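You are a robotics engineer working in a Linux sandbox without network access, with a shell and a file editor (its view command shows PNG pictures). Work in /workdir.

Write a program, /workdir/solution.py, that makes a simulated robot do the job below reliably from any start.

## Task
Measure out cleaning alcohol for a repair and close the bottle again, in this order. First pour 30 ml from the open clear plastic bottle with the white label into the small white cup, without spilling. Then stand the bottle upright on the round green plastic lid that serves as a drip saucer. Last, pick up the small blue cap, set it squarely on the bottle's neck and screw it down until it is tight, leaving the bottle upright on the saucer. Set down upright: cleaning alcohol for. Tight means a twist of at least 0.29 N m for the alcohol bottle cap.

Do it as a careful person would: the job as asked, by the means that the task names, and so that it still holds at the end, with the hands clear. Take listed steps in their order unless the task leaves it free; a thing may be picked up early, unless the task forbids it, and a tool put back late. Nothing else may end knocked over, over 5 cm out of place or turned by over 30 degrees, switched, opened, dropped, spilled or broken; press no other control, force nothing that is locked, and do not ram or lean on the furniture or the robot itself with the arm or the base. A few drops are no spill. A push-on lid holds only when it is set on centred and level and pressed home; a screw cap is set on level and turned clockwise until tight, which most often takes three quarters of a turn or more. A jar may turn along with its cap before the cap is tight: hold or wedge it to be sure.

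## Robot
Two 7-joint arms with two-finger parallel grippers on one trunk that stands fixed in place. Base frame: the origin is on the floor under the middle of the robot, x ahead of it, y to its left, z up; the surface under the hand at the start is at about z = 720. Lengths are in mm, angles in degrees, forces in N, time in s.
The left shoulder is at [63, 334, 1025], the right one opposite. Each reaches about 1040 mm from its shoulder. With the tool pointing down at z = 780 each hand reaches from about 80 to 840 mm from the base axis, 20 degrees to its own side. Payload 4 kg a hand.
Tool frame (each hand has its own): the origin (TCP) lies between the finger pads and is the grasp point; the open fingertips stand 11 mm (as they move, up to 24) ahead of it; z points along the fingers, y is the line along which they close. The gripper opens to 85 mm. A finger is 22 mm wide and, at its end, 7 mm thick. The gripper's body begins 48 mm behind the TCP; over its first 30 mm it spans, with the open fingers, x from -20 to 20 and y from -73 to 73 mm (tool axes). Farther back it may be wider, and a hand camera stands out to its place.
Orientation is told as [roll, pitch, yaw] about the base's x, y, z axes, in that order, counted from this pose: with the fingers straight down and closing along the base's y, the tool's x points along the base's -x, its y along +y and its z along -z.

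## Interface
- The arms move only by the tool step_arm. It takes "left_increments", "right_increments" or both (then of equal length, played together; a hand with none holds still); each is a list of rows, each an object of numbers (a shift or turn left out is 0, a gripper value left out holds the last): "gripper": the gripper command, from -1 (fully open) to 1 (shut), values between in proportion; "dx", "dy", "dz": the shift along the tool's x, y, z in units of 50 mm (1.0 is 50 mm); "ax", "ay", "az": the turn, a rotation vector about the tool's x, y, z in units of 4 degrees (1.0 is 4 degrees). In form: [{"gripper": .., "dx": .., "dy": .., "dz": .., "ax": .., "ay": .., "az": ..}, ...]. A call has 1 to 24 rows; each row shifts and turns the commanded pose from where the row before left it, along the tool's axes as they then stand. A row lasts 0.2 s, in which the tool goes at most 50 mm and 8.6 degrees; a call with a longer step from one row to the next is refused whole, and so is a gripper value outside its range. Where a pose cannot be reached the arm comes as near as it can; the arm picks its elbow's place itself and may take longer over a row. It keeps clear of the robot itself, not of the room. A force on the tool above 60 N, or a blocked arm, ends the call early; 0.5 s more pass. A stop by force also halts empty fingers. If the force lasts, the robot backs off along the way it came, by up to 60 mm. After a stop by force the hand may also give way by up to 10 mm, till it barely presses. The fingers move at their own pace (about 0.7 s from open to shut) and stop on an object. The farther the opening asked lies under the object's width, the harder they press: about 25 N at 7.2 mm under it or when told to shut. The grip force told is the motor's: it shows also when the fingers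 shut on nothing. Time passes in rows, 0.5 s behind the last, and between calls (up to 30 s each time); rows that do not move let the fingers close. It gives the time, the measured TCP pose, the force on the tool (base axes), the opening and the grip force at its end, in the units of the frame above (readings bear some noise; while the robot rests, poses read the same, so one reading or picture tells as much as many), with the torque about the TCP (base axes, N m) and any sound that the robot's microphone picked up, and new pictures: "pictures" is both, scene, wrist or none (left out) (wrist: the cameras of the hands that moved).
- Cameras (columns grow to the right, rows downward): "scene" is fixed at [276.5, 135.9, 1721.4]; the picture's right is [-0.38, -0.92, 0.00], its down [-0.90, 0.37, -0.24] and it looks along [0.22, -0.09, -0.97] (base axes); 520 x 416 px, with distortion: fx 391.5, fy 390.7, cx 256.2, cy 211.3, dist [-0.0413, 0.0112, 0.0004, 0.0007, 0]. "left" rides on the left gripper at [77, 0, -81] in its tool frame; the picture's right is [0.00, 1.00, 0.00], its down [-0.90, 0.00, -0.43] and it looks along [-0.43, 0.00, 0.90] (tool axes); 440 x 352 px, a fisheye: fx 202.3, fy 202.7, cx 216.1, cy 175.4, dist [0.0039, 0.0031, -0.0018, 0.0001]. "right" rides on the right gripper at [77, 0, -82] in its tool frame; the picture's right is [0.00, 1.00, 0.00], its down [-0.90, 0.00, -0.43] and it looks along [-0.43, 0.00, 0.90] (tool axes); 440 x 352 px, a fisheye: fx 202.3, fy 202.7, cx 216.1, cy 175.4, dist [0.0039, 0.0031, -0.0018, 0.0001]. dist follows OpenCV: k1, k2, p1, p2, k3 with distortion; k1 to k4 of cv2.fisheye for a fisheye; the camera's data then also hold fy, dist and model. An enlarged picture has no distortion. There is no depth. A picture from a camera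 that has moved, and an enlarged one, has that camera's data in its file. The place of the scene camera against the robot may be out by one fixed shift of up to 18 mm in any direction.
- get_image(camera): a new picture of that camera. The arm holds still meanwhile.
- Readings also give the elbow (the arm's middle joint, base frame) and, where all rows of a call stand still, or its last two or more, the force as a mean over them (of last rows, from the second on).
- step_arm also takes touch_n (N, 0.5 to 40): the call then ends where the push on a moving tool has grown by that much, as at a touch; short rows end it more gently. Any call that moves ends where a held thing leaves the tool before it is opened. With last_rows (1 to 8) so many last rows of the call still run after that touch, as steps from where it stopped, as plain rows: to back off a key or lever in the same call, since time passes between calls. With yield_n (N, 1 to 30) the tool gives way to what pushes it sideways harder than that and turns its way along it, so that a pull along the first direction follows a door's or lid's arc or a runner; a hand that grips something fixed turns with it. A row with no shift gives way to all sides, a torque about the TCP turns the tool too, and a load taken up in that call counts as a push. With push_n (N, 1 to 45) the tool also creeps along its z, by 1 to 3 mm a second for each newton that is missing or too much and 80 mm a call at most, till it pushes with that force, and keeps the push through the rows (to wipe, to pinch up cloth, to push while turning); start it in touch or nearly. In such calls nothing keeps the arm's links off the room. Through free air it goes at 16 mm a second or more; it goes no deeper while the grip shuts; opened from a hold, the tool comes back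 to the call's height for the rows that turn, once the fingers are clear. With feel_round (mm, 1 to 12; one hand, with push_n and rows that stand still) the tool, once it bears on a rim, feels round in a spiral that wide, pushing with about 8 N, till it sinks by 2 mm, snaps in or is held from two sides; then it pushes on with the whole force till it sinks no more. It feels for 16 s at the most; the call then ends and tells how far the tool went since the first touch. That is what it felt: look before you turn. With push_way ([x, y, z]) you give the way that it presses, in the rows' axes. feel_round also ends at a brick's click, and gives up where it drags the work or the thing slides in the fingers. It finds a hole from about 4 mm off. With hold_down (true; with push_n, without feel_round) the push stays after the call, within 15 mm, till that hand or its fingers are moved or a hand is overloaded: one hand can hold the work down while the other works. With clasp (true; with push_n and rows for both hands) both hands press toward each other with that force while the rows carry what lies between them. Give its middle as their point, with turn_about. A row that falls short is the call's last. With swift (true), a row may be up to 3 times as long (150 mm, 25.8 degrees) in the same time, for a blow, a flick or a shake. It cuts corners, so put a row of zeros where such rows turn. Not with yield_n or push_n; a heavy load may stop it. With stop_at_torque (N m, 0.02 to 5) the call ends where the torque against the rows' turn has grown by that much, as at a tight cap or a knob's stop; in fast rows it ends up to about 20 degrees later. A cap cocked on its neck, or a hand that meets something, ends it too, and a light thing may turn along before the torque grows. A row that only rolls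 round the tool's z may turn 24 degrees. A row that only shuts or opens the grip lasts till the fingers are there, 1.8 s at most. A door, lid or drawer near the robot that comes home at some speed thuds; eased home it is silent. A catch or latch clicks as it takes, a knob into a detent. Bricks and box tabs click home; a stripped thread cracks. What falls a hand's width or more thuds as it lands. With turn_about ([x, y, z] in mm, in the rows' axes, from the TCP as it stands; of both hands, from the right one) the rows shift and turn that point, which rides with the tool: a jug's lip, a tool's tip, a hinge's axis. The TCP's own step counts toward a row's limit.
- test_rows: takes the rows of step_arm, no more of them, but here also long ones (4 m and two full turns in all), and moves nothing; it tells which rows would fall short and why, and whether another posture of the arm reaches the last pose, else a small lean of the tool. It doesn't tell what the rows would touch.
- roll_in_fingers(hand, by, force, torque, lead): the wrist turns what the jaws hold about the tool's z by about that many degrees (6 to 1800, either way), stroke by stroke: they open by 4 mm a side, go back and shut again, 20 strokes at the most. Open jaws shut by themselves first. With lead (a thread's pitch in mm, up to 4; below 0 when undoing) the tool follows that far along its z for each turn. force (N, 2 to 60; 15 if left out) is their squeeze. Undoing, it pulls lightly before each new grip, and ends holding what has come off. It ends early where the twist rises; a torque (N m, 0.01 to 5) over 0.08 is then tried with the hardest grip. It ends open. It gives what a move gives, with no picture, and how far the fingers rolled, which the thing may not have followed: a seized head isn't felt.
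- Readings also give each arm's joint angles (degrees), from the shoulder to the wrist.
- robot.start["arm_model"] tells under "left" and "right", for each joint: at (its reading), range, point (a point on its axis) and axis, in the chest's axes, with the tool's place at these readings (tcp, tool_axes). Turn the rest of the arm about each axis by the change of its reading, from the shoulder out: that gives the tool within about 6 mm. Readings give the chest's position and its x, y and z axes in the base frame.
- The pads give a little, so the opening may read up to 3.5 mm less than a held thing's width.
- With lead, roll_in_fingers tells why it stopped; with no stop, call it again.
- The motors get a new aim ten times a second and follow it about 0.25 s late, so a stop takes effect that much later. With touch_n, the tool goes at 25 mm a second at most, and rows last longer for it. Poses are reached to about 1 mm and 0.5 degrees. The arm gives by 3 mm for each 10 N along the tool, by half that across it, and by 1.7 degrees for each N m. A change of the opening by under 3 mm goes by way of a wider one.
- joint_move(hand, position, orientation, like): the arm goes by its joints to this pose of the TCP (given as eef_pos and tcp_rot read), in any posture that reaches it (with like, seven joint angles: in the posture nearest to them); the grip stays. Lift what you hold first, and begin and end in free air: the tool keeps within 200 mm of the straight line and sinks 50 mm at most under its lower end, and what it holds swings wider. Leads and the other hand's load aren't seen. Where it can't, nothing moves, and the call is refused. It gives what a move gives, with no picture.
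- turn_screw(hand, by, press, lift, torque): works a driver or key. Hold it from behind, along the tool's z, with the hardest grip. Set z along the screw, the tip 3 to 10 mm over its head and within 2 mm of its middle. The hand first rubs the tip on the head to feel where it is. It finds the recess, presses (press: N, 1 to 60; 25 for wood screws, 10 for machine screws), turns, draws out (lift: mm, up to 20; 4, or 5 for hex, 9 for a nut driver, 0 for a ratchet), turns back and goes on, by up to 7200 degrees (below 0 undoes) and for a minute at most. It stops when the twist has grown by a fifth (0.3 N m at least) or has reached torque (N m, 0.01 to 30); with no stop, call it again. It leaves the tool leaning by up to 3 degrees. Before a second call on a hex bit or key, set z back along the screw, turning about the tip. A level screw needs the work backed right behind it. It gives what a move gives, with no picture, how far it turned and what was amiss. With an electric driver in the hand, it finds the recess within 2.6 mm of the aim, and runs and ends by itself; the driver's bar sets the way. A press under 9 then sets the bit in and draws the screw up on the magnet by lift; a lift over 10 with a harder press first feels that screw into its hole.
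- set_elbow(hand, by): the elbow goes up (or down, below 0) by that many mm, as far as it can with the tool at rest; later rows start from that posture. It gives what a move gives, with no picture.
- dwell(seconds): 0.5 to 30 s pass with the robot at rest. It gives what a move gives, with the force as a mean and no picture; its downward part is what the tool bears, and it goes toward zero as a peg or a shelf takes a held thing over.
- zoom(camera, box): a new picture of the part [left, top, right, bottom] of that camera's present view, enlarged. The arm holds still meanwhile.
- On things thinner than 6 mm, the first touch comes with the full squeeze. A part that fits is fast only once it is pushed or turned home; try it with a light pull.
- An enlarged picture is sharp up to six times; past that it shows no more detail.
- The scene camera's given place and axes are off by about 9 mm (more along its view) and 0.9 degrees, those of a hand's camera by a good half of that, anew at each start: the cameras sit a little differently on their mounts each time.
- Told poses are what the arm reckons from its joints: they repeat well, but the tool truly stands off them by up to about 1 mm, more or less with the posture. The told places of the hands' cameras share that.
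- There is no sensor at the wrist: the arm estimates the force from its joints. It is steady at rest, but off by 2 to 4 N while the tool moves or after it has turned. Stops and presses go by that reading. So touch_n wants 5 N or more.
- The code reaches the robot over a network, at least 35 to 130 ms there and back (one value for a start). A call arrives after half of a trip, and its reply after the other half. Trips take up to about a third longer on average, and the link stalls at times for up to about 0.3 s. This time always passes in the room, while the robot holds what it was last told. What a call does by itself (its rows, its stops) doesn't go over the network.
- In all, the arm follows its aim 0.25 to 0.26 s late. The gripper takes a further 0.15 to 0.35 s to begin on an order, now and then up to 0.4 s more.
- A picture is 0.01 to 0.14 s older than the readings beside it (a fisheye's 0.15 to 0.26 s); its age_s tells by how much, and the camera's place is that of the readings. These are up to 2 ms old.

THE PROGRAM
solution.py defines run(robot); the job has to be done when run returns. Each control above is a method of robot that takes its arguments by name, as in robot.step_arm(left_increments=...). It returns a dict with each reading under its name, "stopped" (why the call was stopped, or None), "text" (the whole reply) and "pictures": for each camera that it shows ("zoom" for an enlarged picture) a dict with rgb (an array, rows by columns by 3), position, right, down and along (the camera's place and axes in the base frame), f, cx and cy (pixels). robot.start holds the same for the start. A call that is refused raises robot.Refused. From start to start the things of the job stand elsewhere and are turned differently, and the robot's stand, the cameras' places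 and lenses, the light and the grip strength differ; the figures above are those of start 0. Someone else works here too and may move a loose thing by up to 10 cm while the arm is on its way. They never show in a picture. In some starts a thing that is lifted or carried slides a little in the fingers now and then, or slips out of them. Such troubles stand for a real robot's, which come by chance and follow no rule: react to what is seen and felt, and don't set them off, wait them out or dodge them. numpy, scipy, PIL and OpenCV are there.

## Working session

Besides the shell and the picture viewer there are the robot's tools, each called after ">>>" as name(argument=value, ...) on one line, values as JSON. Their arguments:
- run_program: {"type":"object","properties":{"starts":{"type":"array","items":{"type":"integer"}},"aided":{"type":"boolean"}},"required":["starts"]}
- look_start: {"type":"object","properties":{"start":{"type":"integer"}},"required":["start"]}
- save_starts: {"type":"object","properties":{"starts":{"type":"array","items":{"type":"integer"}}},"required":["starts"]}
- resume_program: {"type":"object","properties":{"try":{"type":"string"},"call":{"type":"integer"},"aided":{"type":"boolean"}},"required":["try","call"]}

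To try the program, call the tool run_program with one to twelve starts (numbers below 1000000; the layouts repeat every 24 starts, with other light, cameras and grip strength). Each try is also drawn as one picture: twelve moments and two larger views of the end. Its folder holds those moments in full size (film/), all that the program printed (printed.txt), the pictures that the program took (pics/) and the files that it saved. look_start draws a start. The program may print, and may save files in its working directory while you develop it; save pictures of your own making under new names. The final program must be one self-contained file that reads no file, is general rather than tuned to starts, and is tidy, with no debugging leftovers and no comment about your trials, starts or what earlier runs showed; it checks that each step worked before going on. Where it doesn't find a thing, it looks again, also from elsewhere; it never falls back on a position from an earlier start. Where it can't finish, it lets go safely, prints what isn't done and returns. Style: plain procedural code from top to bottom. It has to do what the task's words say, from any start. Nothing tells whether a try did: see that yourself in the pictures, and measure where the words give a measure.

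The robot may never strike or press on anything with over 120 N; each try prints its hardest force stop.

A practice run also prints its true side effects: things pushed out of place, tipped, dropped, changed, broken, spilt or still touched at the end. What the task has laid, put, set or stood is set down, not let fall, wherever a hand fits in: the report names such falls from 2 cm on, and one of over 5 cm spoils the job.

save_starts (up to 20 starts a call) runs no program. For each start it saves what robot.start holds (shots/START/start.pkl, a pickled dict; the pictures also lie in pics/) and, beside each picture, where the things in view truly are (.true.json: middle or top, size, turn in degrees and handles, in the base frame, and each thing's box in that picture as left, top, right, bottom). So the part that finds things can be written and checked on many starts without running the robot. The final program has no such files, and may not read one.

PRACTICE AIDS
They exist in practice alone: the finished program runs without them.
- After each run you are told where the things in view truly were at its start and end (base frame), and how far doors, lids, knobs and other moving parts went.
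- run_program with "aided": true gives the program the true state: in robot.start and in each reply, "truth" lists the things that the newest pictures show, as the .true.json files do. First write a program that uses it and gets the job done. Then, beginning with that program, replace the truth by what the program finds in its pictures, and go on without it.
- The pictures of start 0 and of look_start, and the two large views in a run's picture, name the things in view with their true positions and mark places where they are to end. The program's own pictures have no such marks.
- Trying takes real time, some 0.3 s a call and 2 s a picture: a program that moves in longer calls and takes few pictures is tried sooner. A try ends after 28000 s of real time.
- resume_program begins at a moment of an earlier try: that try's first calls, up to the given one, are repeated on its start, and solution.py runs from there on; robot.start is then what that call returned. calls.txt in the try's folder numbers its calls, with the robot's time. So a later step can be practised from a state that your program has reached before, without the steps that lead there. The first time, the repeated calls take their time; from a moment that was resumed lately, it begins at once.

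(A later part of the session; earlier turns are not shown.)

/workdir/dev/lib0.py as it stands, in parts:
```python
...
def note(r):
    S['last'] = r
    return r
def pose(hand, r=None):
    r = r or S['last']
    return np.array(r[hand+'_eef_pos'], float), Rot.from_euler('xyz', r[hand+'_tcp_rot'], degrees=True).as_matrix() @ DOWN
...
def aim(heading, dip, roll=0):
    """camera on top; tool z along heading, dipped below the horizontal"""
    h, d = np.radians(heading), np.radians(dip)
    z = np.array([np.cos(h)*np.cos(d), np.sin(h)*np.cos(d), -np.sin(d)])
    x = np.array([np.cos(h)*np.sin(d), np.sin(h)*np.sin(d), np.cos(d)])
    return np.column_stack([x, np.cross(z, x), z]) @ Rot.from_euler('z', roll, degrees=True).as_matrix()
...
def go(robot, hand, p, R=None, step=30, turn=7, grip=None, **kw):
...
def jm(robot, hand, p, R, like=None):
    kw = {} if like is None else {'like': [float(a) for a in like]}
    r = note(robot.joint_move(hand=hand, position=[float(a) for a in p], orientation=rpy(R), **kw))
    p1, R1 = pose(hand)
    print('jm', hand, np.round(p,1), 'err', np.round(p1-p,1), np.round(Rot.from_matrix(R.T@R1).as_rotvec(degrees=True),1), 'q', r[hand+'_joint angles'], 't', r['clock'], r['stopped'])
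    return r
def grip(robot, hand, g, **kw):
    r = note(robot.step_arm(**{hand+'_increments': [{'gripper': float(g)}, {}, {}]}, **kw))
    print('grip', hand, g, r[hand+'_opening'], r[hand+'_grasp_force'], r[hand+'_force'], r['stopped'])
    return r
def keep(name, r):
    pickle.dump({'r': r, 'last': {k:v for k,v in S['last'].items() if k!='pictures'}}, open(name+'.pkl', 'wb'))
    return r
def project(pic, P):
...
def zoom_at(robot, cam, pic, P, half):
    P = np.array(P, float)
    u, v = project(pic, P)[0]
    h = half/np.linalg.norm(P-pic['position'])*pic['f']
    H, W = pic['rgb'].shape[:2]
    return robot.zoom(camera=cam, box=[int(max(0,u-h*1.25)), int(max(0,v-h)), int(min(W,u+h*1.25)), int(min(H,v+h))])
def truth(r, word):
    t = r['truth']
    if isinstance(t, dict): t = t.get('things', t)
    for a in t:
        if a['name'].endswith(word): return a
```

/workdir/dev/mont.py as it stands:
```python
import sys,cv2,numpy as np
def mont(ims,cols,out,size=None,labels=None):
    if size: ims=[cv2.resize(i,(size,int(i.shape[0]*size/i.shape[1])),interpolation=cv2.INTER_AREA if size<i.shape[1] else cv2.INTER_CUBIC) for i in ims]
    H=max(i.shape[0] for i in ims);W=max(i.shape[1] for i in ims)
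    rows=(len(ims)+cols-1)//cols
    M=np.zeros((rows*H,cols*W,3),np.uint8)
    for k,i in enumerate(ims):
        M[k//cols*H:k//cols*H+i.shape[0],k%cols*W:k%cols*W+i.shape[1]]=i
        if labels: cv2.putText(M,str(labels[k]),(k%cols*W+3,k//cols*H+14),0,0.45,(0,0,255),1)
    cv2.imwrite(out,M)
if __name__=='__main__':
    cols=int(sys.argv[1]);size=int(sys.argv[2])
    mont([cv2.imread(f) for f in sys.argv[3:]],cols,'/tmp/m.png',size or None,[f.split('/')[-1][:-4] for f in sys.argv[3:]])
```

>>> run_program(starts=[0], aided=true)

```text
start 0: the program ran to its end; ended at 96 s after 62 calls; force stops 0; side effects: none; picture: runs/005_start0/film.png
truly, at the start (base frame, mm): cleaning alcohol bottle middle [400.0, 193.0, 777.0], turned 6.0 degrees; parts washing cup middle [651.0, 241.0, 745.0], turned -153.0 degrees; green plastic lid middle [748.0, 26.0, 724.0], turned 176.0 degrees; alcohol bottle cap middle [550.0, -105.0, 721.0], turned 90.0 degrees; blackened fuse middle [550.0, -255.0, 723.0], turned 100.0 degrees; glass fuse middle [500.0, -255.0, 723.0], turned 100.0 degrees; dusting brush middle [548.0, -415.0, 724.0], turned 10.0 degrees
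truly, at the end (base frame, mm): cleaning alcohol bottle middle [400.0, 193.0, 777.0], turned 6.0 degrees; parts washing cup middle [651.0, 241.0, 745.0], turned -153.0 degrees; green plastic lid middle [748.0, 26.0, 724.0], turned 176.0 degrees; alcohol bottle cap middle [550.0, -105.0, 721.0], turned 90.0 degrees; blackened fuse middle [550.0, -255.0, 723.0], turned 100.0 degrees; glass fuse middle [500.0, -255.0, 723.0], turned 100.0 degrees; dusting brush middle [548.0, -415.0, 724.0], turned 10.0 degrees; tool drawer middle [456.0, -340.0, 556.0], slid to 0.0 (shut 0.0, open 280.0); grey 9 V battery middle [578.0, -500.0, 728.0], turned -180.0 degrees; blue 9 V battery middle [578.0, -540.0, 728.0], turned -180.0 degrees
truly, parts that move: tool drawer slides from 0 (shut) to 280 (open) mm: 0 at the start, 0 to 0 on the way, 0 at the end; spares drawer slides from 0 (shut) to 280 (open) mm: 0 at the start, 0 to 0 on the way, 0 at the end
, 0.0], [0.0, 0.0, 1.0]]
stopped in row 11 (right hand): the force on the tool changed by as much as was asked; the commanded pose now lies on the row's line, as far along as the tool got
[649.9, -119.8, 743.6] [1.08, -1.61, 2.16]
[649.9, -119.8, 743.6] [1.12, -1.8, 2.09]
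[649.8, -119.7, 743.5] [-0.05, -2.05, 5.06]
[649.8, -119.7, 743.5] [-0.02, -1.9, 4.95]
[649.8, -119.6, 743.4] [-1.25, -2.49, 8.25]
[649.8, -119.6, 743.4] [-0.77, -2.07, 6.54]
[649.8, -119.6, 743.4] [-0.24, -1.83, 5.06]
[649.9, -119.6, 743.4] [0.76, -1.66, 4.22]
[649.9, -119.7, 743.5] [1.42, -1.11, 2.2]
[650.2, -119.8, 744.3] [1.35, -1.49, 0.95]
[649.9, -119.8, 745.4] [2.25, -1.17, 0.12]
[650.0, -119.8, 746.4] [1.77, -1.04, -0.67]
[649.9, -119.8, 747.2] [1.57, -2.16, -1.01]
STOPPED stopped in row 6 (right hand): the force on the tool changed by as much as was asked; the commanded pose now lies on the row's line, as far along as the tool got
go right [ 650 -120  730] err [ 0.   0.1 13.3] [0. 0. 0.] F [-0.9, 0.1, 1.6] q [1.8, 68.6, -44.0, 62.6, 45.6, 64.8, -24.9] t 79.0
clock: 79.0
left_eef_pos: [700.3, 350.2, 999.4]
left_tcp_rot: [-125.5, 89.9, 54.3]
left_force: [-1.4, -0.3, 2.5]
left_moment: [0.14, 0.84, -0.25]
left_opening: 85.1
left_grasp_force: 0.0
left_joint angles: [38.8, 68.5, 64.9, 130.1, -0.4, -86.9, -57.2]
left_elbow: [372.1, 90.1, 1173.9]
right_eef_pos: [650.0, -119.9, 743.3]
right_tcp_rot: [0.0, 0.0, -160.1]
right_force: [-0.9, 0.1, 1.6]
right_moment: [-0.08, -0.12, 0.0]
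right_opening: 34.0
right_grasp_force: 0.3
right_joint angles: [1.8, 68.6, -44.0, 62.6, 45.6, 64.8, -24.9]
right_elbow: [450.1, -325.1, 1183.0]
right joints allow a turn about the tool's z of: [200.0, -210.0]
chest position: [0.1, -0.0, 1024.8]
chest axes: [[1.0, 0.0, 0.0], [0.0, 1.0, 0.0], [0.0, 0.0, 1.0]]
stopped in row 6 (right hand): the force on the tool changed by as much as was asked; the commanded pose now lies on the row's line, as far along as the tool got
[650.1, -119.8, 743.3] [-0.53, 0.31, 0.94]
[650.1, -119.8, 743.3] [-0.43, 0.33, 0.87]
[650.1, -119.7, 743.2] [-1.74, -0.11, 4.58]
[650.1, -119.7, 743.2] [-1.73, -0.01, 4.63]
[650.1, -119.7, 743.2] [-2.12, 0.7, 7.15]
[650.1, -119.7, 743.2] [-1.4, 1.07, 5.79]
[650.1, -119.8, 743.3] [-0.86, 1.42, 4.13]
[650.1, -119.7, 743.3] [-1.09, 1.03, 3.4]
[649.5, -120.6, 743.5] [-0.31, 1.57, 1.84]
[649.7, -119.8, 744.2] [-0.63, 1.4, 1.0]
[649.8, -120.0, 745.4] [-0.89, 1.56, 1.21]
[649.6, -119.9, 746.0] [-1.39, 2.09, 1.67]
[649.8, -119.9, 747.1] [-1.59, 1.97, 0.79]
```

```bash
cd /workdir/runs/005_start0; grep -v '^left\|^right\|^chest\|^clock' printed.txt | head -32 | cut -c1-900; ls pics | grep png | tr '\n' ' '; cd pics;  python3 /workdir/dev/mont.py 3 0 $(ls *zoom.png)
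```

```text
solution.py:83: UserWarning: Gimbal lock detected. Setting third angle to zero since it is not possible to uniquely determine all angles.
  jm(robot, 'left', [700,250,950], aim(0,0))
jm left [700 250 950] err [ 0.5  0.2 -0.2] [ 0.1  0.1 -0.3] q [52.5, 73.1, 56.4, 127.0, -17.8, -75.2, -52.1] t 9.9 None
go right [ 600 -150 1000] err [-23.6  16.4   6.9] [ 0.  -0.1 31.3] F [2.1, -2.7, -1.1] q [-5.4, 71.2, -112.0, 63.1, 81.8, 117.3, 175.3] t 12.9
go right [ 600 -150 1000] err [ 0.1  0.6 -0.2] [-0.  -0.1 -0.2] F [-1.7, 4.7, -2.1] q [-6.2, 51.3, -65.1, 59.1, 45.1, 92.4, 15.3] t 19.1
go right [ 600 -100  900] err [ 0.4 -0.3  0.1] [-0.1 -0.  -0. ] F [-3.8, -0.9, 0.5] q [-37.9, 124.4, -105.9, 74.9, 22.2, 59.1, 94.3] t 22.9
go left [700 250 950] err [-0.1 -0.2  0.5] [0.1 0.  0.1] F [-1.1, 4.9, 0.5] q [31.3, 57.6, 24.1, 126.5, -16.7, -85.4, -109.7] t 26.1
grip left -0.5 64.4 0.1 [-1.2, 5.0, 2.0] None
grip left 0 42.4 0.1 [-1.1, 4.5, 1.5] None
grip left 0.365 27.2 0.1 [-1.3, 4.5, 1.5] None
grip left 0.8 8.4 0.2 [-1.2, 4.6, 1.6] None
grip left 1 0.0 20.2 [-1.1, 4.5, 1.3] None
grip left -1 85.1 0.1 [-1.0, 4.6, 1.1] None
go left [ 700  350 1000] err [ 0.7  0.4 -0.3] [-0.2  0.   0.1] F [-2.3, 0.1, 1.8] q [38.8, 68.5, 65.1, 130.1, -0.2, -86.8, -57.3] t 40.1
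{'stopped': None, 'text': 'left hand would fall short: row 3 (row 3: joint 4 at its end (1 is at the shoulder); short by 96.0 mm and 0.0 degrees; no clear posture reaches the last pose from here)', 'left hand would fall short': 'row 3 (row 3: joint 4 at its end (1 is at the shoulder); short by 96.0 mm and 0.0 degrees; no clear posture reaches the last pose from here)', 'truth': [{'name': 'cleaning alcohol bottle', 'centre': [400.0, 193.0, 777.0], 'size': [50.0, 50.0, 115.0], 'yaw': 6.0, 'tilt': 0, 'foot_top_z': [720.0, 835.0]}, {'name': 'parts washing cup', 'centre': [651.0, 241.0, 745.0], 'size': [60.0, 58.0, 50.0], 'yaw': -153.0, 'tilt': 0, 'foot_top_z': [720.0, 770.0]}, {'name': 'green plastic lid', 'centre': [748.0, 26.0, 724.0], 'size': [112.0, 112.0, 9.0], 'yaw': 176.0, 'tilt': 0, 'foot_top_z': [720.0, 729.0]}, {'name': 'alcohol bottle cap', 'centre': [550.0, -105.0, 721.0], 'size'
{'stopped': None, 'text': 'every row is in reach', 'every row is in reach': '', 'truth': [{'name': 'cleaning alcohol bottle', 'centre': [400.0, 193.0, 777.0], 'size': [50.0, 50.0, 115.0], 'yaw': 6.0, 'tilt': 0, 'foot_top_z': [720.0, 835.0]}, {'name': 'parts washing cup', 'centre': [651.0, 241.0, 745.0], 'size': [60.0, 58.0, 50.0], 'yaw': -153.0, 'tilt': 0, 'foot_top_z': [720.0, 770.0]}, {'name': 'green plastic lid', 'centre': [748.0, 26.0, 724.0], 'size': [112.0, 112.0, 9.0], 'yaw': 176.0, 'tilt': 0, 'foot_top_z': [720.0, 729.0]}, {'name': 'alcohol bottle cap', 'centre': [550.0, -105.0, 721.0], 'size': [27.0, 27.0, 3.0], 'yaw': 90.0, 'tilt': 0, 'foot_top_z': [720.0, 723.0]}, {'name': 'blackened fuse', 'centre': [550.0, -255.0, 723.0], 'size': [32.0, 6.0, 6.0], 'yaw': 100.0, 'tilt': 0, 'foot_top_z': [720.0, 726.0]}, {'name': 'glass fuse', 'centre': [500.0, -255.0, 723.0], 'size': [32.0, 6
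go right [400 -50 900] err [-0.2 -0.8 -1.1] [-0.   0.1 -0.1] F [-2.8, -2.5, 0.4] q [-52.9, 108.2, -76.7, 121.3, 18.0, 19.2, 94.8] t 42.1
go right [400 -20 815] err [-0.2  0.3 -0.3] [ 0.2  0.  -0. ] F [-5.1, -1.6, 1.5] q [-50.4, 118.5, -70.9, 114.4, 23.5, 20.5, 101.0] t 43.2
go right [651  20 815] err [ 0.7 -0.4  0.6] [ 0.1 -0.1 -0.1] F [-3.6, -1.8, 0.1] q [-22.6, 113.6, -91.8, 61.6, 13.9, 50.2, 102.4] t 45.7
go right [651 -80 900] err [-0.5 -0.2 -0.4] [-0.1 -0.3 -0.1] F [-3.7, -1.3, -1.6] q [-34.0, 105.2, -91.0, 68.4, 11.7, 55.1, 95.6] t 47.3
jm right [ 650 -120  800] err [ 0.2 -0.1 -0.5] [0.2 0.  0.1] q [1.0, 64.8, -47.2, 60.8, 44.4, 70.8, -23.7] t 54.0 None
grip right 0.2 34.0 0.1 [-3.0, 3.6, -3.2] None
go right [ 650 -120  755] err [-0.5  0.1 -0.2] [-0.  -0.1 -0.1] F [-2.5, 4.7, -1.5] q [1.4, 67.9, -45.1, 62.3, 45.6, 66.2, -24.6] t 57.1
STOPPED stopped in row 11 (right hand): the force on the tool changed by as much as was asked; the commanded pose now lies on the row's line, as far along as the tool got
go right [ 650 -120  730] err [-0.2  0.2 13.6] [0.  0.  0.1] F [0.9, -1.6, 2.3] q [1.6, 68.7, -44.4, 62.5, 45.8, 64.9, -24.8] t 59.9
stopped in row 11 (right hand): the force on the tool changed by as much as was asked; the commanded pose now lies on the row's line, as far along as the tool got
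[649.9, -119.8, 743.6] [1.08, -1.61, 2.16]
[649.9, -119.8, 743.6] [1.12, -1.8, 2.09]
[649.8, -119.7, 743.5] [-0.05, -2.05, 5.06]
[649.8, -119.7, 743.5] [-0.02, -1.9, 4.95]
[649.8, -119.6, 743.4] [-1.25, -2.49, 8.25]
[649.8, -119.6, 743.4] [-0.77, -2.07, 6.54]
000_left.png 000_right.png 000_scene.png 008_right.png 009_zoom.png 012_zoom.png 014_zoom.png 016_zoom.png 019_zoom.png 021_zoom.png 023_zoom.png 032_right.png 033_zoom.png 035_right.png 036_zoom.png 
```

View /tmp/m.png

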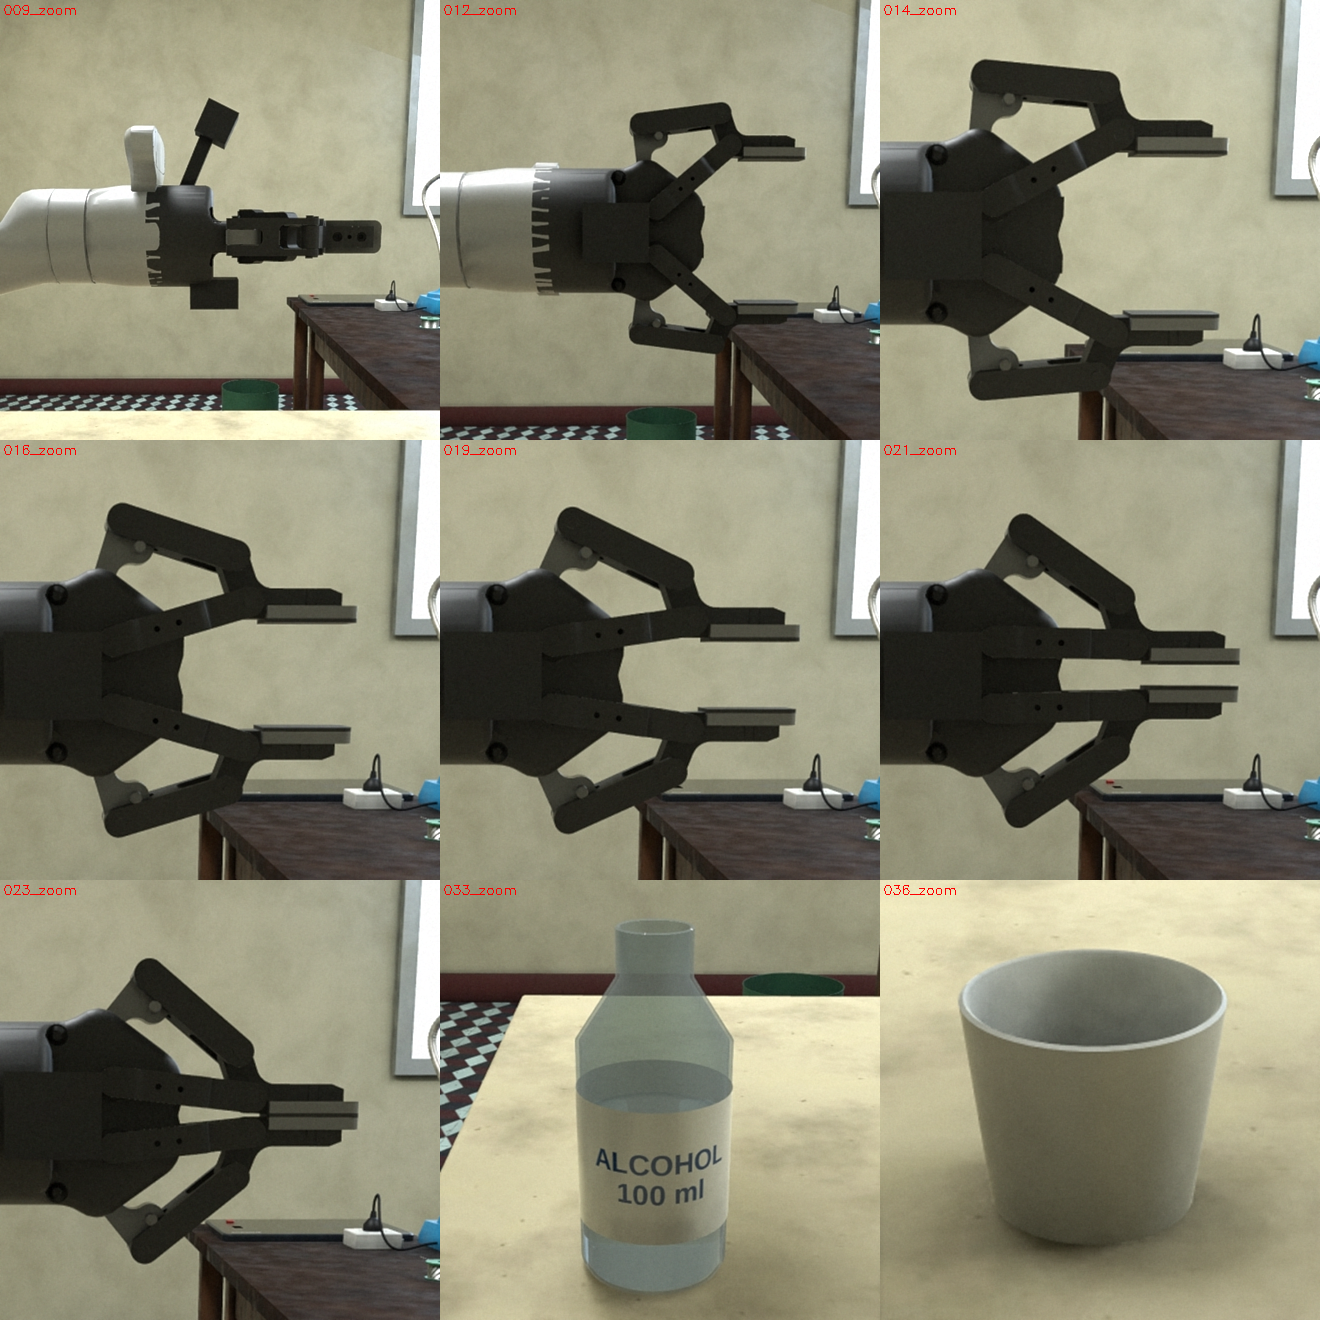

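```bash
cd /workdir; cat > /tmp/a.py <<'E'
import sys; sys.path.insert(0,'/workdir/dev')
from lib0 import *
from mont import mont
def rect(f,O,U,V,u0,u1,v0,v1,s,g=10):
    pic=pickle.load(open(f,'rb'))['r']['pictures']['zoom']
    us=np.arange(u0,u1,1/s);vs=np.arange(v1,v0,-1/s)
    P=np.array(O)+us[None,:,None]*np.array(U)+vs[:,None,None]*np.array(V)
    q=project(pic,P.reshape(-1,3)).reshape(len(vs),len(us),2).astype(np.float32)
    im=cv2.remap(pic['rgb'][:,:,::-1],q[...,0],q[...,1],cv2.INTER_CUBIC).copy()
    o=im.copy()
    for u in range(u0,u1,g):
        cv2.line(o,(int((u-u0)*s),0),(int((u-u0)*s),9999),(0,0,255),1); cv2.putText(im,str(u),(int((u-u0)*s),10),0,0.35,(0,0,255),1)
    for v in range(v0,v1,g):
        cv2.line(o,(0,int((v1-v)*s)),(9999,int((v1-v)*s)),(0,0,255),1); cv2.putText(im,str(v),(0,int((v1-v)*s)),0,0.35,(0,0,255),1)
    return cv2.addWeighted(im,.75,o,.25,0)
d='runs/005_start0/'
a=rect(d+'az.pkl',[700,250,950],[1,0,0],[0,0,1],-240,40,-80,120,2.5,20)
b=rect(d+'cz.pkl',[400,193,720],[1,0,0],[0,0,1],-40,40,-10,130,5)
c=rect(d+'dz.pkl',[651,241,720],[1,0,0],[0,0,1],-40,40,-20,70,5)
H=700
cv2.imwrite('/tmp/m.png',np.hstack([np.pad(i,((0,H-i.shape[0]),(0,0),(0,0))) for i in (a,b,c)]))
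E
python3 /tmp/a.py
```

```text
(no output)
```

View /tmp/m.png

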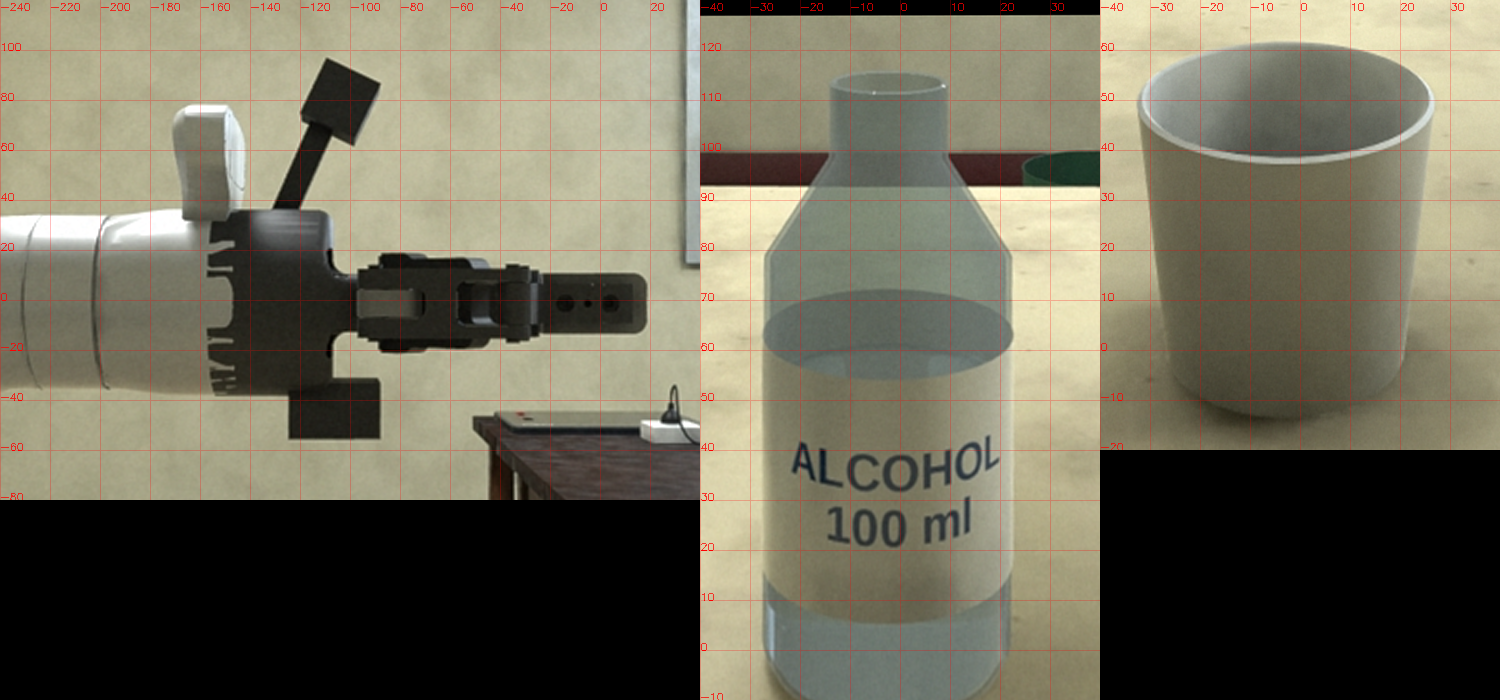

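```bash
cd /workdir; cat >> dev/lib0.py <<'E'
import warnings; warnings.filterwarnings('ignore')
def turn(axis, deg):
    return Rot.from_rotvec(np.asarray(axis,float)*np.radians(deg)).as_matrix()
def fk(model, q):
    R, t = np.eye(3), np.array([0,0,1024.8])
    pts, axs = [], []
    for p, a, d in zip(np.array(model['point']), np.array(model['axis']), np.radians(np.array(q)-model['at'])):
        pts.append(R@p+t); axs.append(R@a)
        Q = cv2.Rodrigues(a*d)[0]
        t = t + R@(p-Q@p); R = R@Q
    return R@model['tcp']+t, R@np.array(model['tool_axes']).T, np.array(pts), np.array(axs)
def ik(model, p, R, q):
    q = np.array(q, float)
    for i in range(40):
        p0, R0, pts, axs = fk(model, q)
        e = np.r_[(p-p0)/300, cv2.Rodrigues(R@R0.T)[0].ravel()]
        J = np.vstack([np.cross(axs, p0-pts).T/300, axs.T])
        Ji = J.T@np.linalg.inv(J@J.T+1e-3*np.eye(6))
        pull = -np.radians(q)*np.array([0,0,.3,0,.02,.02,.02])*(i<30)
        d = Ji@e+pull-Ji@J@pull
        q += np.degrees(d/max(1, np.abs(d).max()/.4))
    return q, np.linalg.norm(e)*300
def jml(robot, hand, p, R):
    q, e = ik(MODEL[hand], np.array(p,float), R, [20,50,0,90,0,-20,0])
    print('ik', np.round(q), round(e,1))
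    return jm(robot, hand, p, R, q)
def path(robot, hand, poses, **kw):
    p0, R0 = pose(hand); rows=[]
    for p, R in poses:
        rows.append(dict(zip(['dx','dy','dz','ax','ay','az'], map(float, [*(R0.T@(p-p0)/50), *(Rot.from_matrix(R0.T@R).as_rotvec(degrees=True)/4)]))))
        p0, R0 = p, R
    for i in range(0, len(rows), 24):
        r = note(robot.step_arm(**{hand+'_increments': rows[i:i+24]}, **kw))
        if r['stopped']:
            print('STOPPED', r['stopped']); break
    return r
MODEL = {'left': {'at': [34.2, 27.18, 65.09, 88.75, -24.89, 79.91, -147.19], 'range': [[-175.0, 175.0], [-126.0, 126.0], [-175.0, 175.0], [2.0, 145.0], [-175.0, 175.0], [-117.0, 117.0], [-175.0, 175.0]], 'point': [[60.0, 330.0, -128.4], [63.0, 334.4, 0.0], [146.1, 285.7, 187.1], [228.3, 226.6, 371.7], [403.6, 332.7, 333.0], [491.4, 389.1, 314.7], [491.8, 389.1, 147.2]], 'axis': [[0.0, 0.0, -1.0], [0.5621, 0.8271, 0.0], [0.3778, -0.2567, 0.8896], [-0.4305, 0.8019, 0.4143], [0.8278, 0.5338, -0.1729], [-0.542, 0.8404, -0.0003], [0.0021, 0.001, -1.0]], 'slides': [False, False, False, False, False, False, False], 'tcp': [492.1, 389.3, 5.2], 'tool_axes': [[-1.0, -0.0002, -0.0021], [-0.0002, 1.0, 0.001], [0.0021, 0.001, -1.0]]}, 'right': {'at': [8.35, 34.7, -32.66, 68.4, 18.12, 81.79, 141.22], 'range': [[-175.0, 175.0], [-126.0, 126.0], [-175.0, 175.0], [2.0, 145.0], [-175.0, 175.0], [-117.0, 117.0], [-175.0, 175.0]], 'point': [[60.0, -330.0, -128.4], [60.8, -335.3, 0.0], [180.2, -324.2, 173.0], [295.1, -301.9, 347.9], [452.3, -167.8, 320.0], [533.9, -101.9, 304.9], [533.8, -101.9, 137.5]], 'axis': [[0.0, 0.0, 1.0], [-0.1452, 0.9894, 0.0], [-0.5633, -0.0827, -0.8221], [-0.5612, 0.7686, 0.3072], [-0.7713, -0.6203, 0.1429], [-0.6268, 0.7792, -0.0007], [-0.0004, 0.0006, 1.0]], 'slides':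 [False, False, False, False, False, False, False], 'tcp': [533.9, -102.0, -4.6], 'tool_axes': [[-1.0, -0.0005, -0.0003], [-0.0005, 1.0, -0.0006], [0.0004, -0.0006, -1.0]]}}
def look(robot, name, cam, P, half):
    r = robot.get_image(camera=cam)
    keep(name+'_w', r)
    return keep(name, zoom_at(robot, cam, r['pictures'][cam], P, half))
E
cat dev/lib0.py > solution.py; cat >> solution.py <<'E'
def run(robot):
    note(robot.start)
    B = np.array([400,193,720.]); C=np.array([550,-105,720.]); U=np.array([651,241,720.]); L=np.array([748,26,720.])
    Z = np.array([0,0,1.])
    R = aim(-70, 15)
    jml(robot, 'left', B+Z*200-R[:,2]*70, R)
    jml(robot, 'right', U+[0,-190,190], aim(70,20))
    go(robot, 'left', B+Z*55-R[:,2]*70, R)
    go(robot, 'left', B+Z*55-R[:,2]*3, R, step=10)
    go(robot, 'left', B+Z*55-R[:,2]*3, R, step=10)
    grip(robot,'left',-0.35)
    grip(robot,'left',1)
    p, R = pose('left')
    foot = R.T@(B-p); axis = R.T@Z
    r = look(robot, 'held0', 'left', B+Z*70, 40); print(truth(r,'bottle'))
    go(robot, 'left', p+Z*60, R, step=8)
    R1 = aim(-10, 15)
    h = np.array([np.cos(np.radians(-10)), np.sin(np.radians(-10)), 0]); w = np.cross(h, Z)
    lip = foot + axis*115 + R1.T@w*11
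    def at(t, up=None):
        Rt = turn(h, t)@R1
        up = np.interp(t, [0,40,65,75],[150,120,85,80]) if up is None else up
        back = np.interp(t, [0,40,65],[70,35,8])
        return U+Z*up-w*back - Rt@lip, Rt
    go(robot, 'left', B*[1,1,0]+[30,100,835], aim(-45,15), step=15, turn=3)
    go(robot, 'left', *at(0), step=15, turn=3)
    look(robot, 'cup0', 'right', U+Z*60, 70)
    path(robot, 'left', [at(t) for t in np.arange(3,64,3)])
    for t in range(66,83,2):
        r = path(robot, 'left', [at(a) for a in np.linspace(t-2,t,6)[1:]])
        p, R = pose('left')
        print('tilt', t, np.degrees(np.arccos((R@axis)[2])), r['clock'], r['left_joint angles'], r['text'].split('\n')[-1])
        r = look(robot, 'pour%d'%t, 'right', U+Z*60, 50); print(r['truth'][:2])
        if t%4==0: look(robot, 'pourl%d'%t, 'left', U+Z*70-w*20, 40)
        r = note(robot.dwell(seconds=2)); print(r['left_mean force'], r['left_moment'])
    path(robot, 'left', [at(t) for t in np.arange(80,-1,-4)])
    p, R = pose('left')
    r = look(robot, 'held1', 'left', p+R@(foot+axis*70), 40); print(truth(r,'bottle'), p+R@(foot+axis*57.5))
    go(robot, 'right', U+[-10,-40,190], aim(70,40))
    look(robot, 'cup1', 'right', U+Z*30, 35)
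E
```

```text
(no output)
```

>>> run_program(starts=[0], aided=true)

```text
start 0: the program ran to its end; ended at 86 s after 65 calls; force stops 0; side effects: alcohol is still touched; picture: runs/006_start0/film.png
truly, at the start (base frame, mm): cleaning alcohol bottle middle [400.0, 193.0, 777.0], turned 6.0 degrees; parts washing cup middle [651.0, 241.0, 745.0], turned -153.0 degrees; green plastic lid middle [748.0, 26.0, 724.0], turned 176.0 degrees; alcohol bottle cap middle [550.0, -105.0, 721.0], turned 90.0 degrees; blackened fuse middle [550.0, -255.0, 723.0], turned 100.0 degrees; glass fuse middle [500.0, -255.0, 723.0], turned 100.0 degrees; dusting brush middle [548.0, -415.0, 724.0], turned 10.0 degrees
truly, at the end (base frame, mm): cleaning alcohol bottle middle [665.0, 321.0, 812.0], turned 66.0 degrees; parts washing cup middle [651.0, 241.0, 745.0], turned -153.0 degrees; green plastic lid middle [748.0, 26.0, 724.0], turned 176.0 degrees; spares drawer middle [456.0, 220.0, 556.0], slid to 0.0 (shut 0.0, open 280.0); alcohol bottle cap middle [550.0, -105.0, 721.0], turned 90.0 degrees
truly, parts that move: spares drawer slides from 0 (shut) to 280 (open) mm: 0 at the start, 0 to 0 on the way, 0 at the end
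w': 38.0, 'tilt': 74, 'foot_top_z': [751.0, 840.0]}, {'name': 'parts washing cup', 'centre': [651.0, 241.0, 745.0], 'size': [60.0, 58.0, 50.0], 'yaw': -153.0, 'tilt': 0, 'foot_top_z': [720.0, 770.0]}]
[-0.57, -1.37, 0.74] [0.42, 0.86, -0.22]
tilt 76 75.96596513847564 64.3 [2.3, 79.1, -7.5, 123.0, -9.5, -109.1, 80.1] chest axes: [[1.0, 0.0, 0.0], [0.0, 1.0, 0.0], [0.0, 0.0, 1.0]]
[{'name': 'cleaning alcohol bottle', 'centre': [662.0, 306.0, 797.0], 'size': [50.0, 50.0, 115.0], 'yaw': 35.0, 'tilt': 76, 'foot_top_z': [754.0, 840.0]}, {'name': 'parts washing cup', 'centre': [651.0, 241.0, 745.0], 'size': [60.0, 58.0, 50.0], 'yaw': -153.0, 'tilt': 0, 'foot_top_z': [720.0, 770.0]}]
[-0.4, -1.78, 0.21] [0.57, 0.64, -0.14]
tilt 78 78.36467181338193 68.6 [3.0, 79.1, -6.4, 122.9, -9.7, -109.5, 81.3] chest axes: [[1.0, 0.0, 0.0], [0.0, 1.0, 0.0], [0.0, 0.0, 1.0]]
[{'name': 'cleaning alcohol bottle', 'centre': [662.0, 307.0, 799.0], 'size': [50.0, 50.0, 115.0], 'yaw': 29.0, 'tilt': 78, 'foot_top_z': [758.0, 840.0]}, {'name': 'parts washing cup', 'centre': [651.0, 241.0, 745.0], 'size': [60.0, 58.0, 50.0], 'yaw': -153.0, 'tilt': 0, 'foot_top_z': [720.0, 770.0]}]
[-0.17, -2.3, 0.12] [0.27, 0.68, 0.04]
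tilt 80 79.89537643460181 72.8 [2.9, 79.5, -6.6, 122.8, -9.7, -110.5, 82.8] chest axes: [[1.0, 0.0, 0.0], [0.0, 1.0, 0.0], [0.0, 0.0, 1.0]]
[{'name': 'cleaning alcohol bottle', 'centre': [662.0, 307.0, 801.0], 'size': [50.0, 50.0, 115.0], 'yaw': 26.0, 'tilt': 80, 'foot_top_z': [761.0, 841.0]}, {'name': 'parts washing cup', 'centre': [651.0, 241.0, 745.0], 'size': [60.0, 58.0, 50.0], 'yaw': -153.0, 'tilt': 0, 'foot_top_z': [720.0, 770.0]}]
[0.05, -2.47, -0.5] [0.24, 0.75, 0.01]
tilt 82 82.19385485836273 77.0 [3.6, 79.2, -5.9, 122.9, -10.4, -110.5, 84.1] chest axes: [[1.0, 0.0, 0.0], [0.0, 1.0, 0.0], [0.0, 0.0, 1.0]]
[{'name': 'cleaning alcohol bottle', 'centre': [662.0, 307.0, 803.0], 'size': [50.0, 50.0, 115.0], 'yaw': 19.0, 'tilt': 82, 'foot_top_z': [765.0, 841.0]}, {'name': 'parts washing cup', 'centre': [651.0, 241.0, 745.0], 'size': [60.0, 58.0, 50.0], 'yaw': -153.0, 'tilt': 0, 'foot_top_z': [720.0, 770.0]}]
[-1.55, -4.2, -1.02] [0.25, 0.6, 0.13]
{'name': 'cleaning alcohol bottle', 'centre': [665.0, 321.0, 812.0], 'size': [50.0, 50.0, 115.0], 'yaw': 66.0, 'tilt': 1, 'foot_top_z': [754.0, 870.0]} [665.29689813 321.10191603 812.07305527]
go right [641. 201. 910.] err [0.4 0.  0.5] [-0.  -0.1 -0.1] F [-3.1, 1.8, -1.2] q [39.8, 51.8, 16.1, 73.5, 99.3, -39.2, -83.9] t 86.3
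```

```bash
cd /workdir/runs/006_start0; head -16 printed.txt | cut -c1-250; cd pics;  python3 /workdir/dev/mont.py 5 360 $(ls *zoom.png)
```

```text
ik [-46.  43.  -2. 135. 115. -75.  -3.] 0.0
jm left [376.9 256.5 938.1] err [ 0.1 -0.4  0.2] [-0.2 -0.1 -0.1] q [-46.4, 43.0, -3.2, 134.6, 115.2, -73.9, -3.4] t 11.5 None
ik [ 11.  53.  -2.  95.  74. -55. -33.] 0.0
jm right [651.  51. 910.] err [-0.3  0.2 -0.2] [0.1 0.  0.2] q [9.8, 52.8, -4.0, 94.7, 74.7, -53.6, -32.7] t 20.9 None
go left [376.9 256.5 793.1] err [ 0.5  0.5 -0.7] [ 0.3  0.2 -0.2] F [0.4, 4.5, 0.6] q [-46.6, 69.9, -2.8, 128.1, 109.4, -65.9, 16.4] t 22.4
go left [399.  195.7 775.8] err [-0.5 -0.3  0.6] [ 0.  -0.2  0.2] F [-0.5, 4.9, 0.9] q [-40.0, 74.2, -9.3, 129.9, 96.6, -61.0, 23.4] t 24.4
go left [399.  195.7 775.8] err [ 0.5 -0.7  0.8] [-0.   0.2 -0.1] F [-1.7, 3.8, 0.8] q [-40.0, 74.4, -9.4, 129.5, 96.9, -61.2, 22.8] t 25.1
grip left -0.35 57.2 0.1 [-0.5, 4.0, 2.3] None
grip left 1 48.5 24.2 [-0.2, 4.7, 2.4] None
{'name': 'cleaning alcohol bottle', 'centre': [400.0, 193.0, 777.0], 'size': [50.0, 50.0, 115.0], 'yaw': 6.0, 'tilt': 0, 'foot_top_z': [720.0, 835.0]}
go left [399.4 195.4 835.4] err [-0.2 -0.8  0.7] [-0.  -0.1 -0. ] F [-0.9, 3.6, -0.2] q [-40.0, 64.2, -10.3, 134.5, 97.7, -62.4, 17.1] t 30.6
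go left [430. 293. 835.] err [ 0.   1.1 -0.3] [-0.  -0.1 -0.1] F [-0.6, 2.8, 0.5] q [-54.0, 67.1, -7.2, 141.5, 84.9, -68.0, 29.8] t 33.0
go left [662.5 321.6 810.4] err [ 1.  -1.1  1.1] [-0.1  0.1  0. ] F [-0.7, 1.9, -0.1] q [-29.9, 71.8, -27.5, 126.6, 19.7, -78.7, 31.0] t 36.9
tilt 66 66.08290127609641 43.3 [-0.9, 78.9, -10.7, 123.3, -6.4, -107.1, 74.8] chest axes: [[1.0, 0.0, 0.0], [0.0, 1.0, 0.0], [0.0, 0.0, 1.0]]
[{'name': 'cleaning alcohol bottle', 'centre': [662.0, 304.0, 791.0], 'size': [50.0, 50.0, 115.0], 'yaw': 50.0, 'tilt': 66, 'foot_top_z': [740.0, 842.0]}, {'name': 'parts washing cup', 'centre': [651.0, 241.0, 745.0], 'size': [60.0, 58.0, 50.0], 'yaw
[-0.11, -1.82, 0.39] [0.12, 0.83, -0.1]
```

View /tmp/m.png

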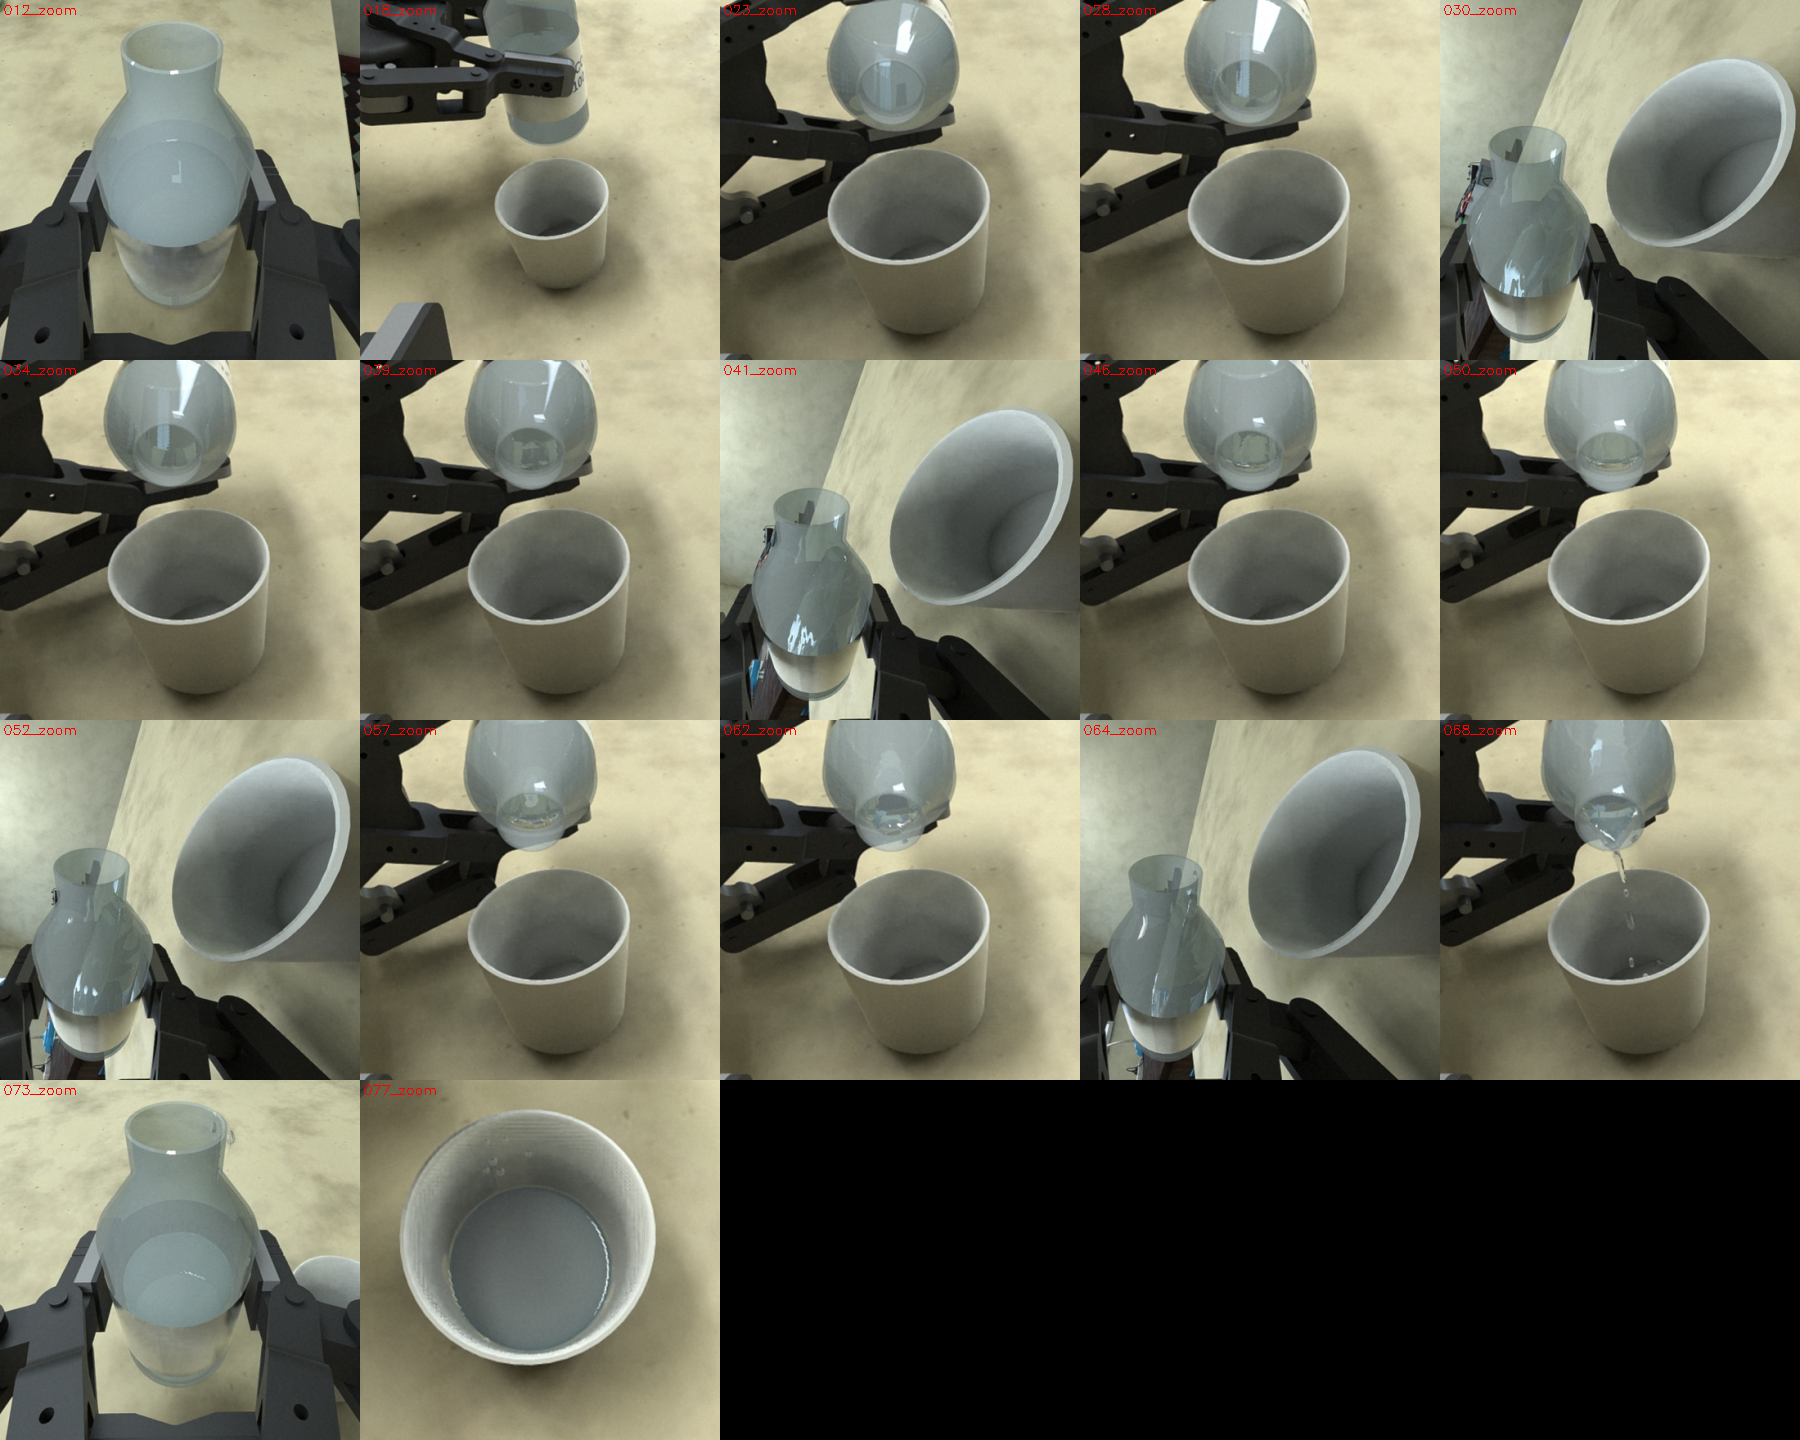

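```bash
cd /workdir/runs/006_start0/pics; python3 /workdir/dev/mont.py 3 660 012_zoom.png 073_zoom.png 077_zoom.png
```

```text
(no output)
```

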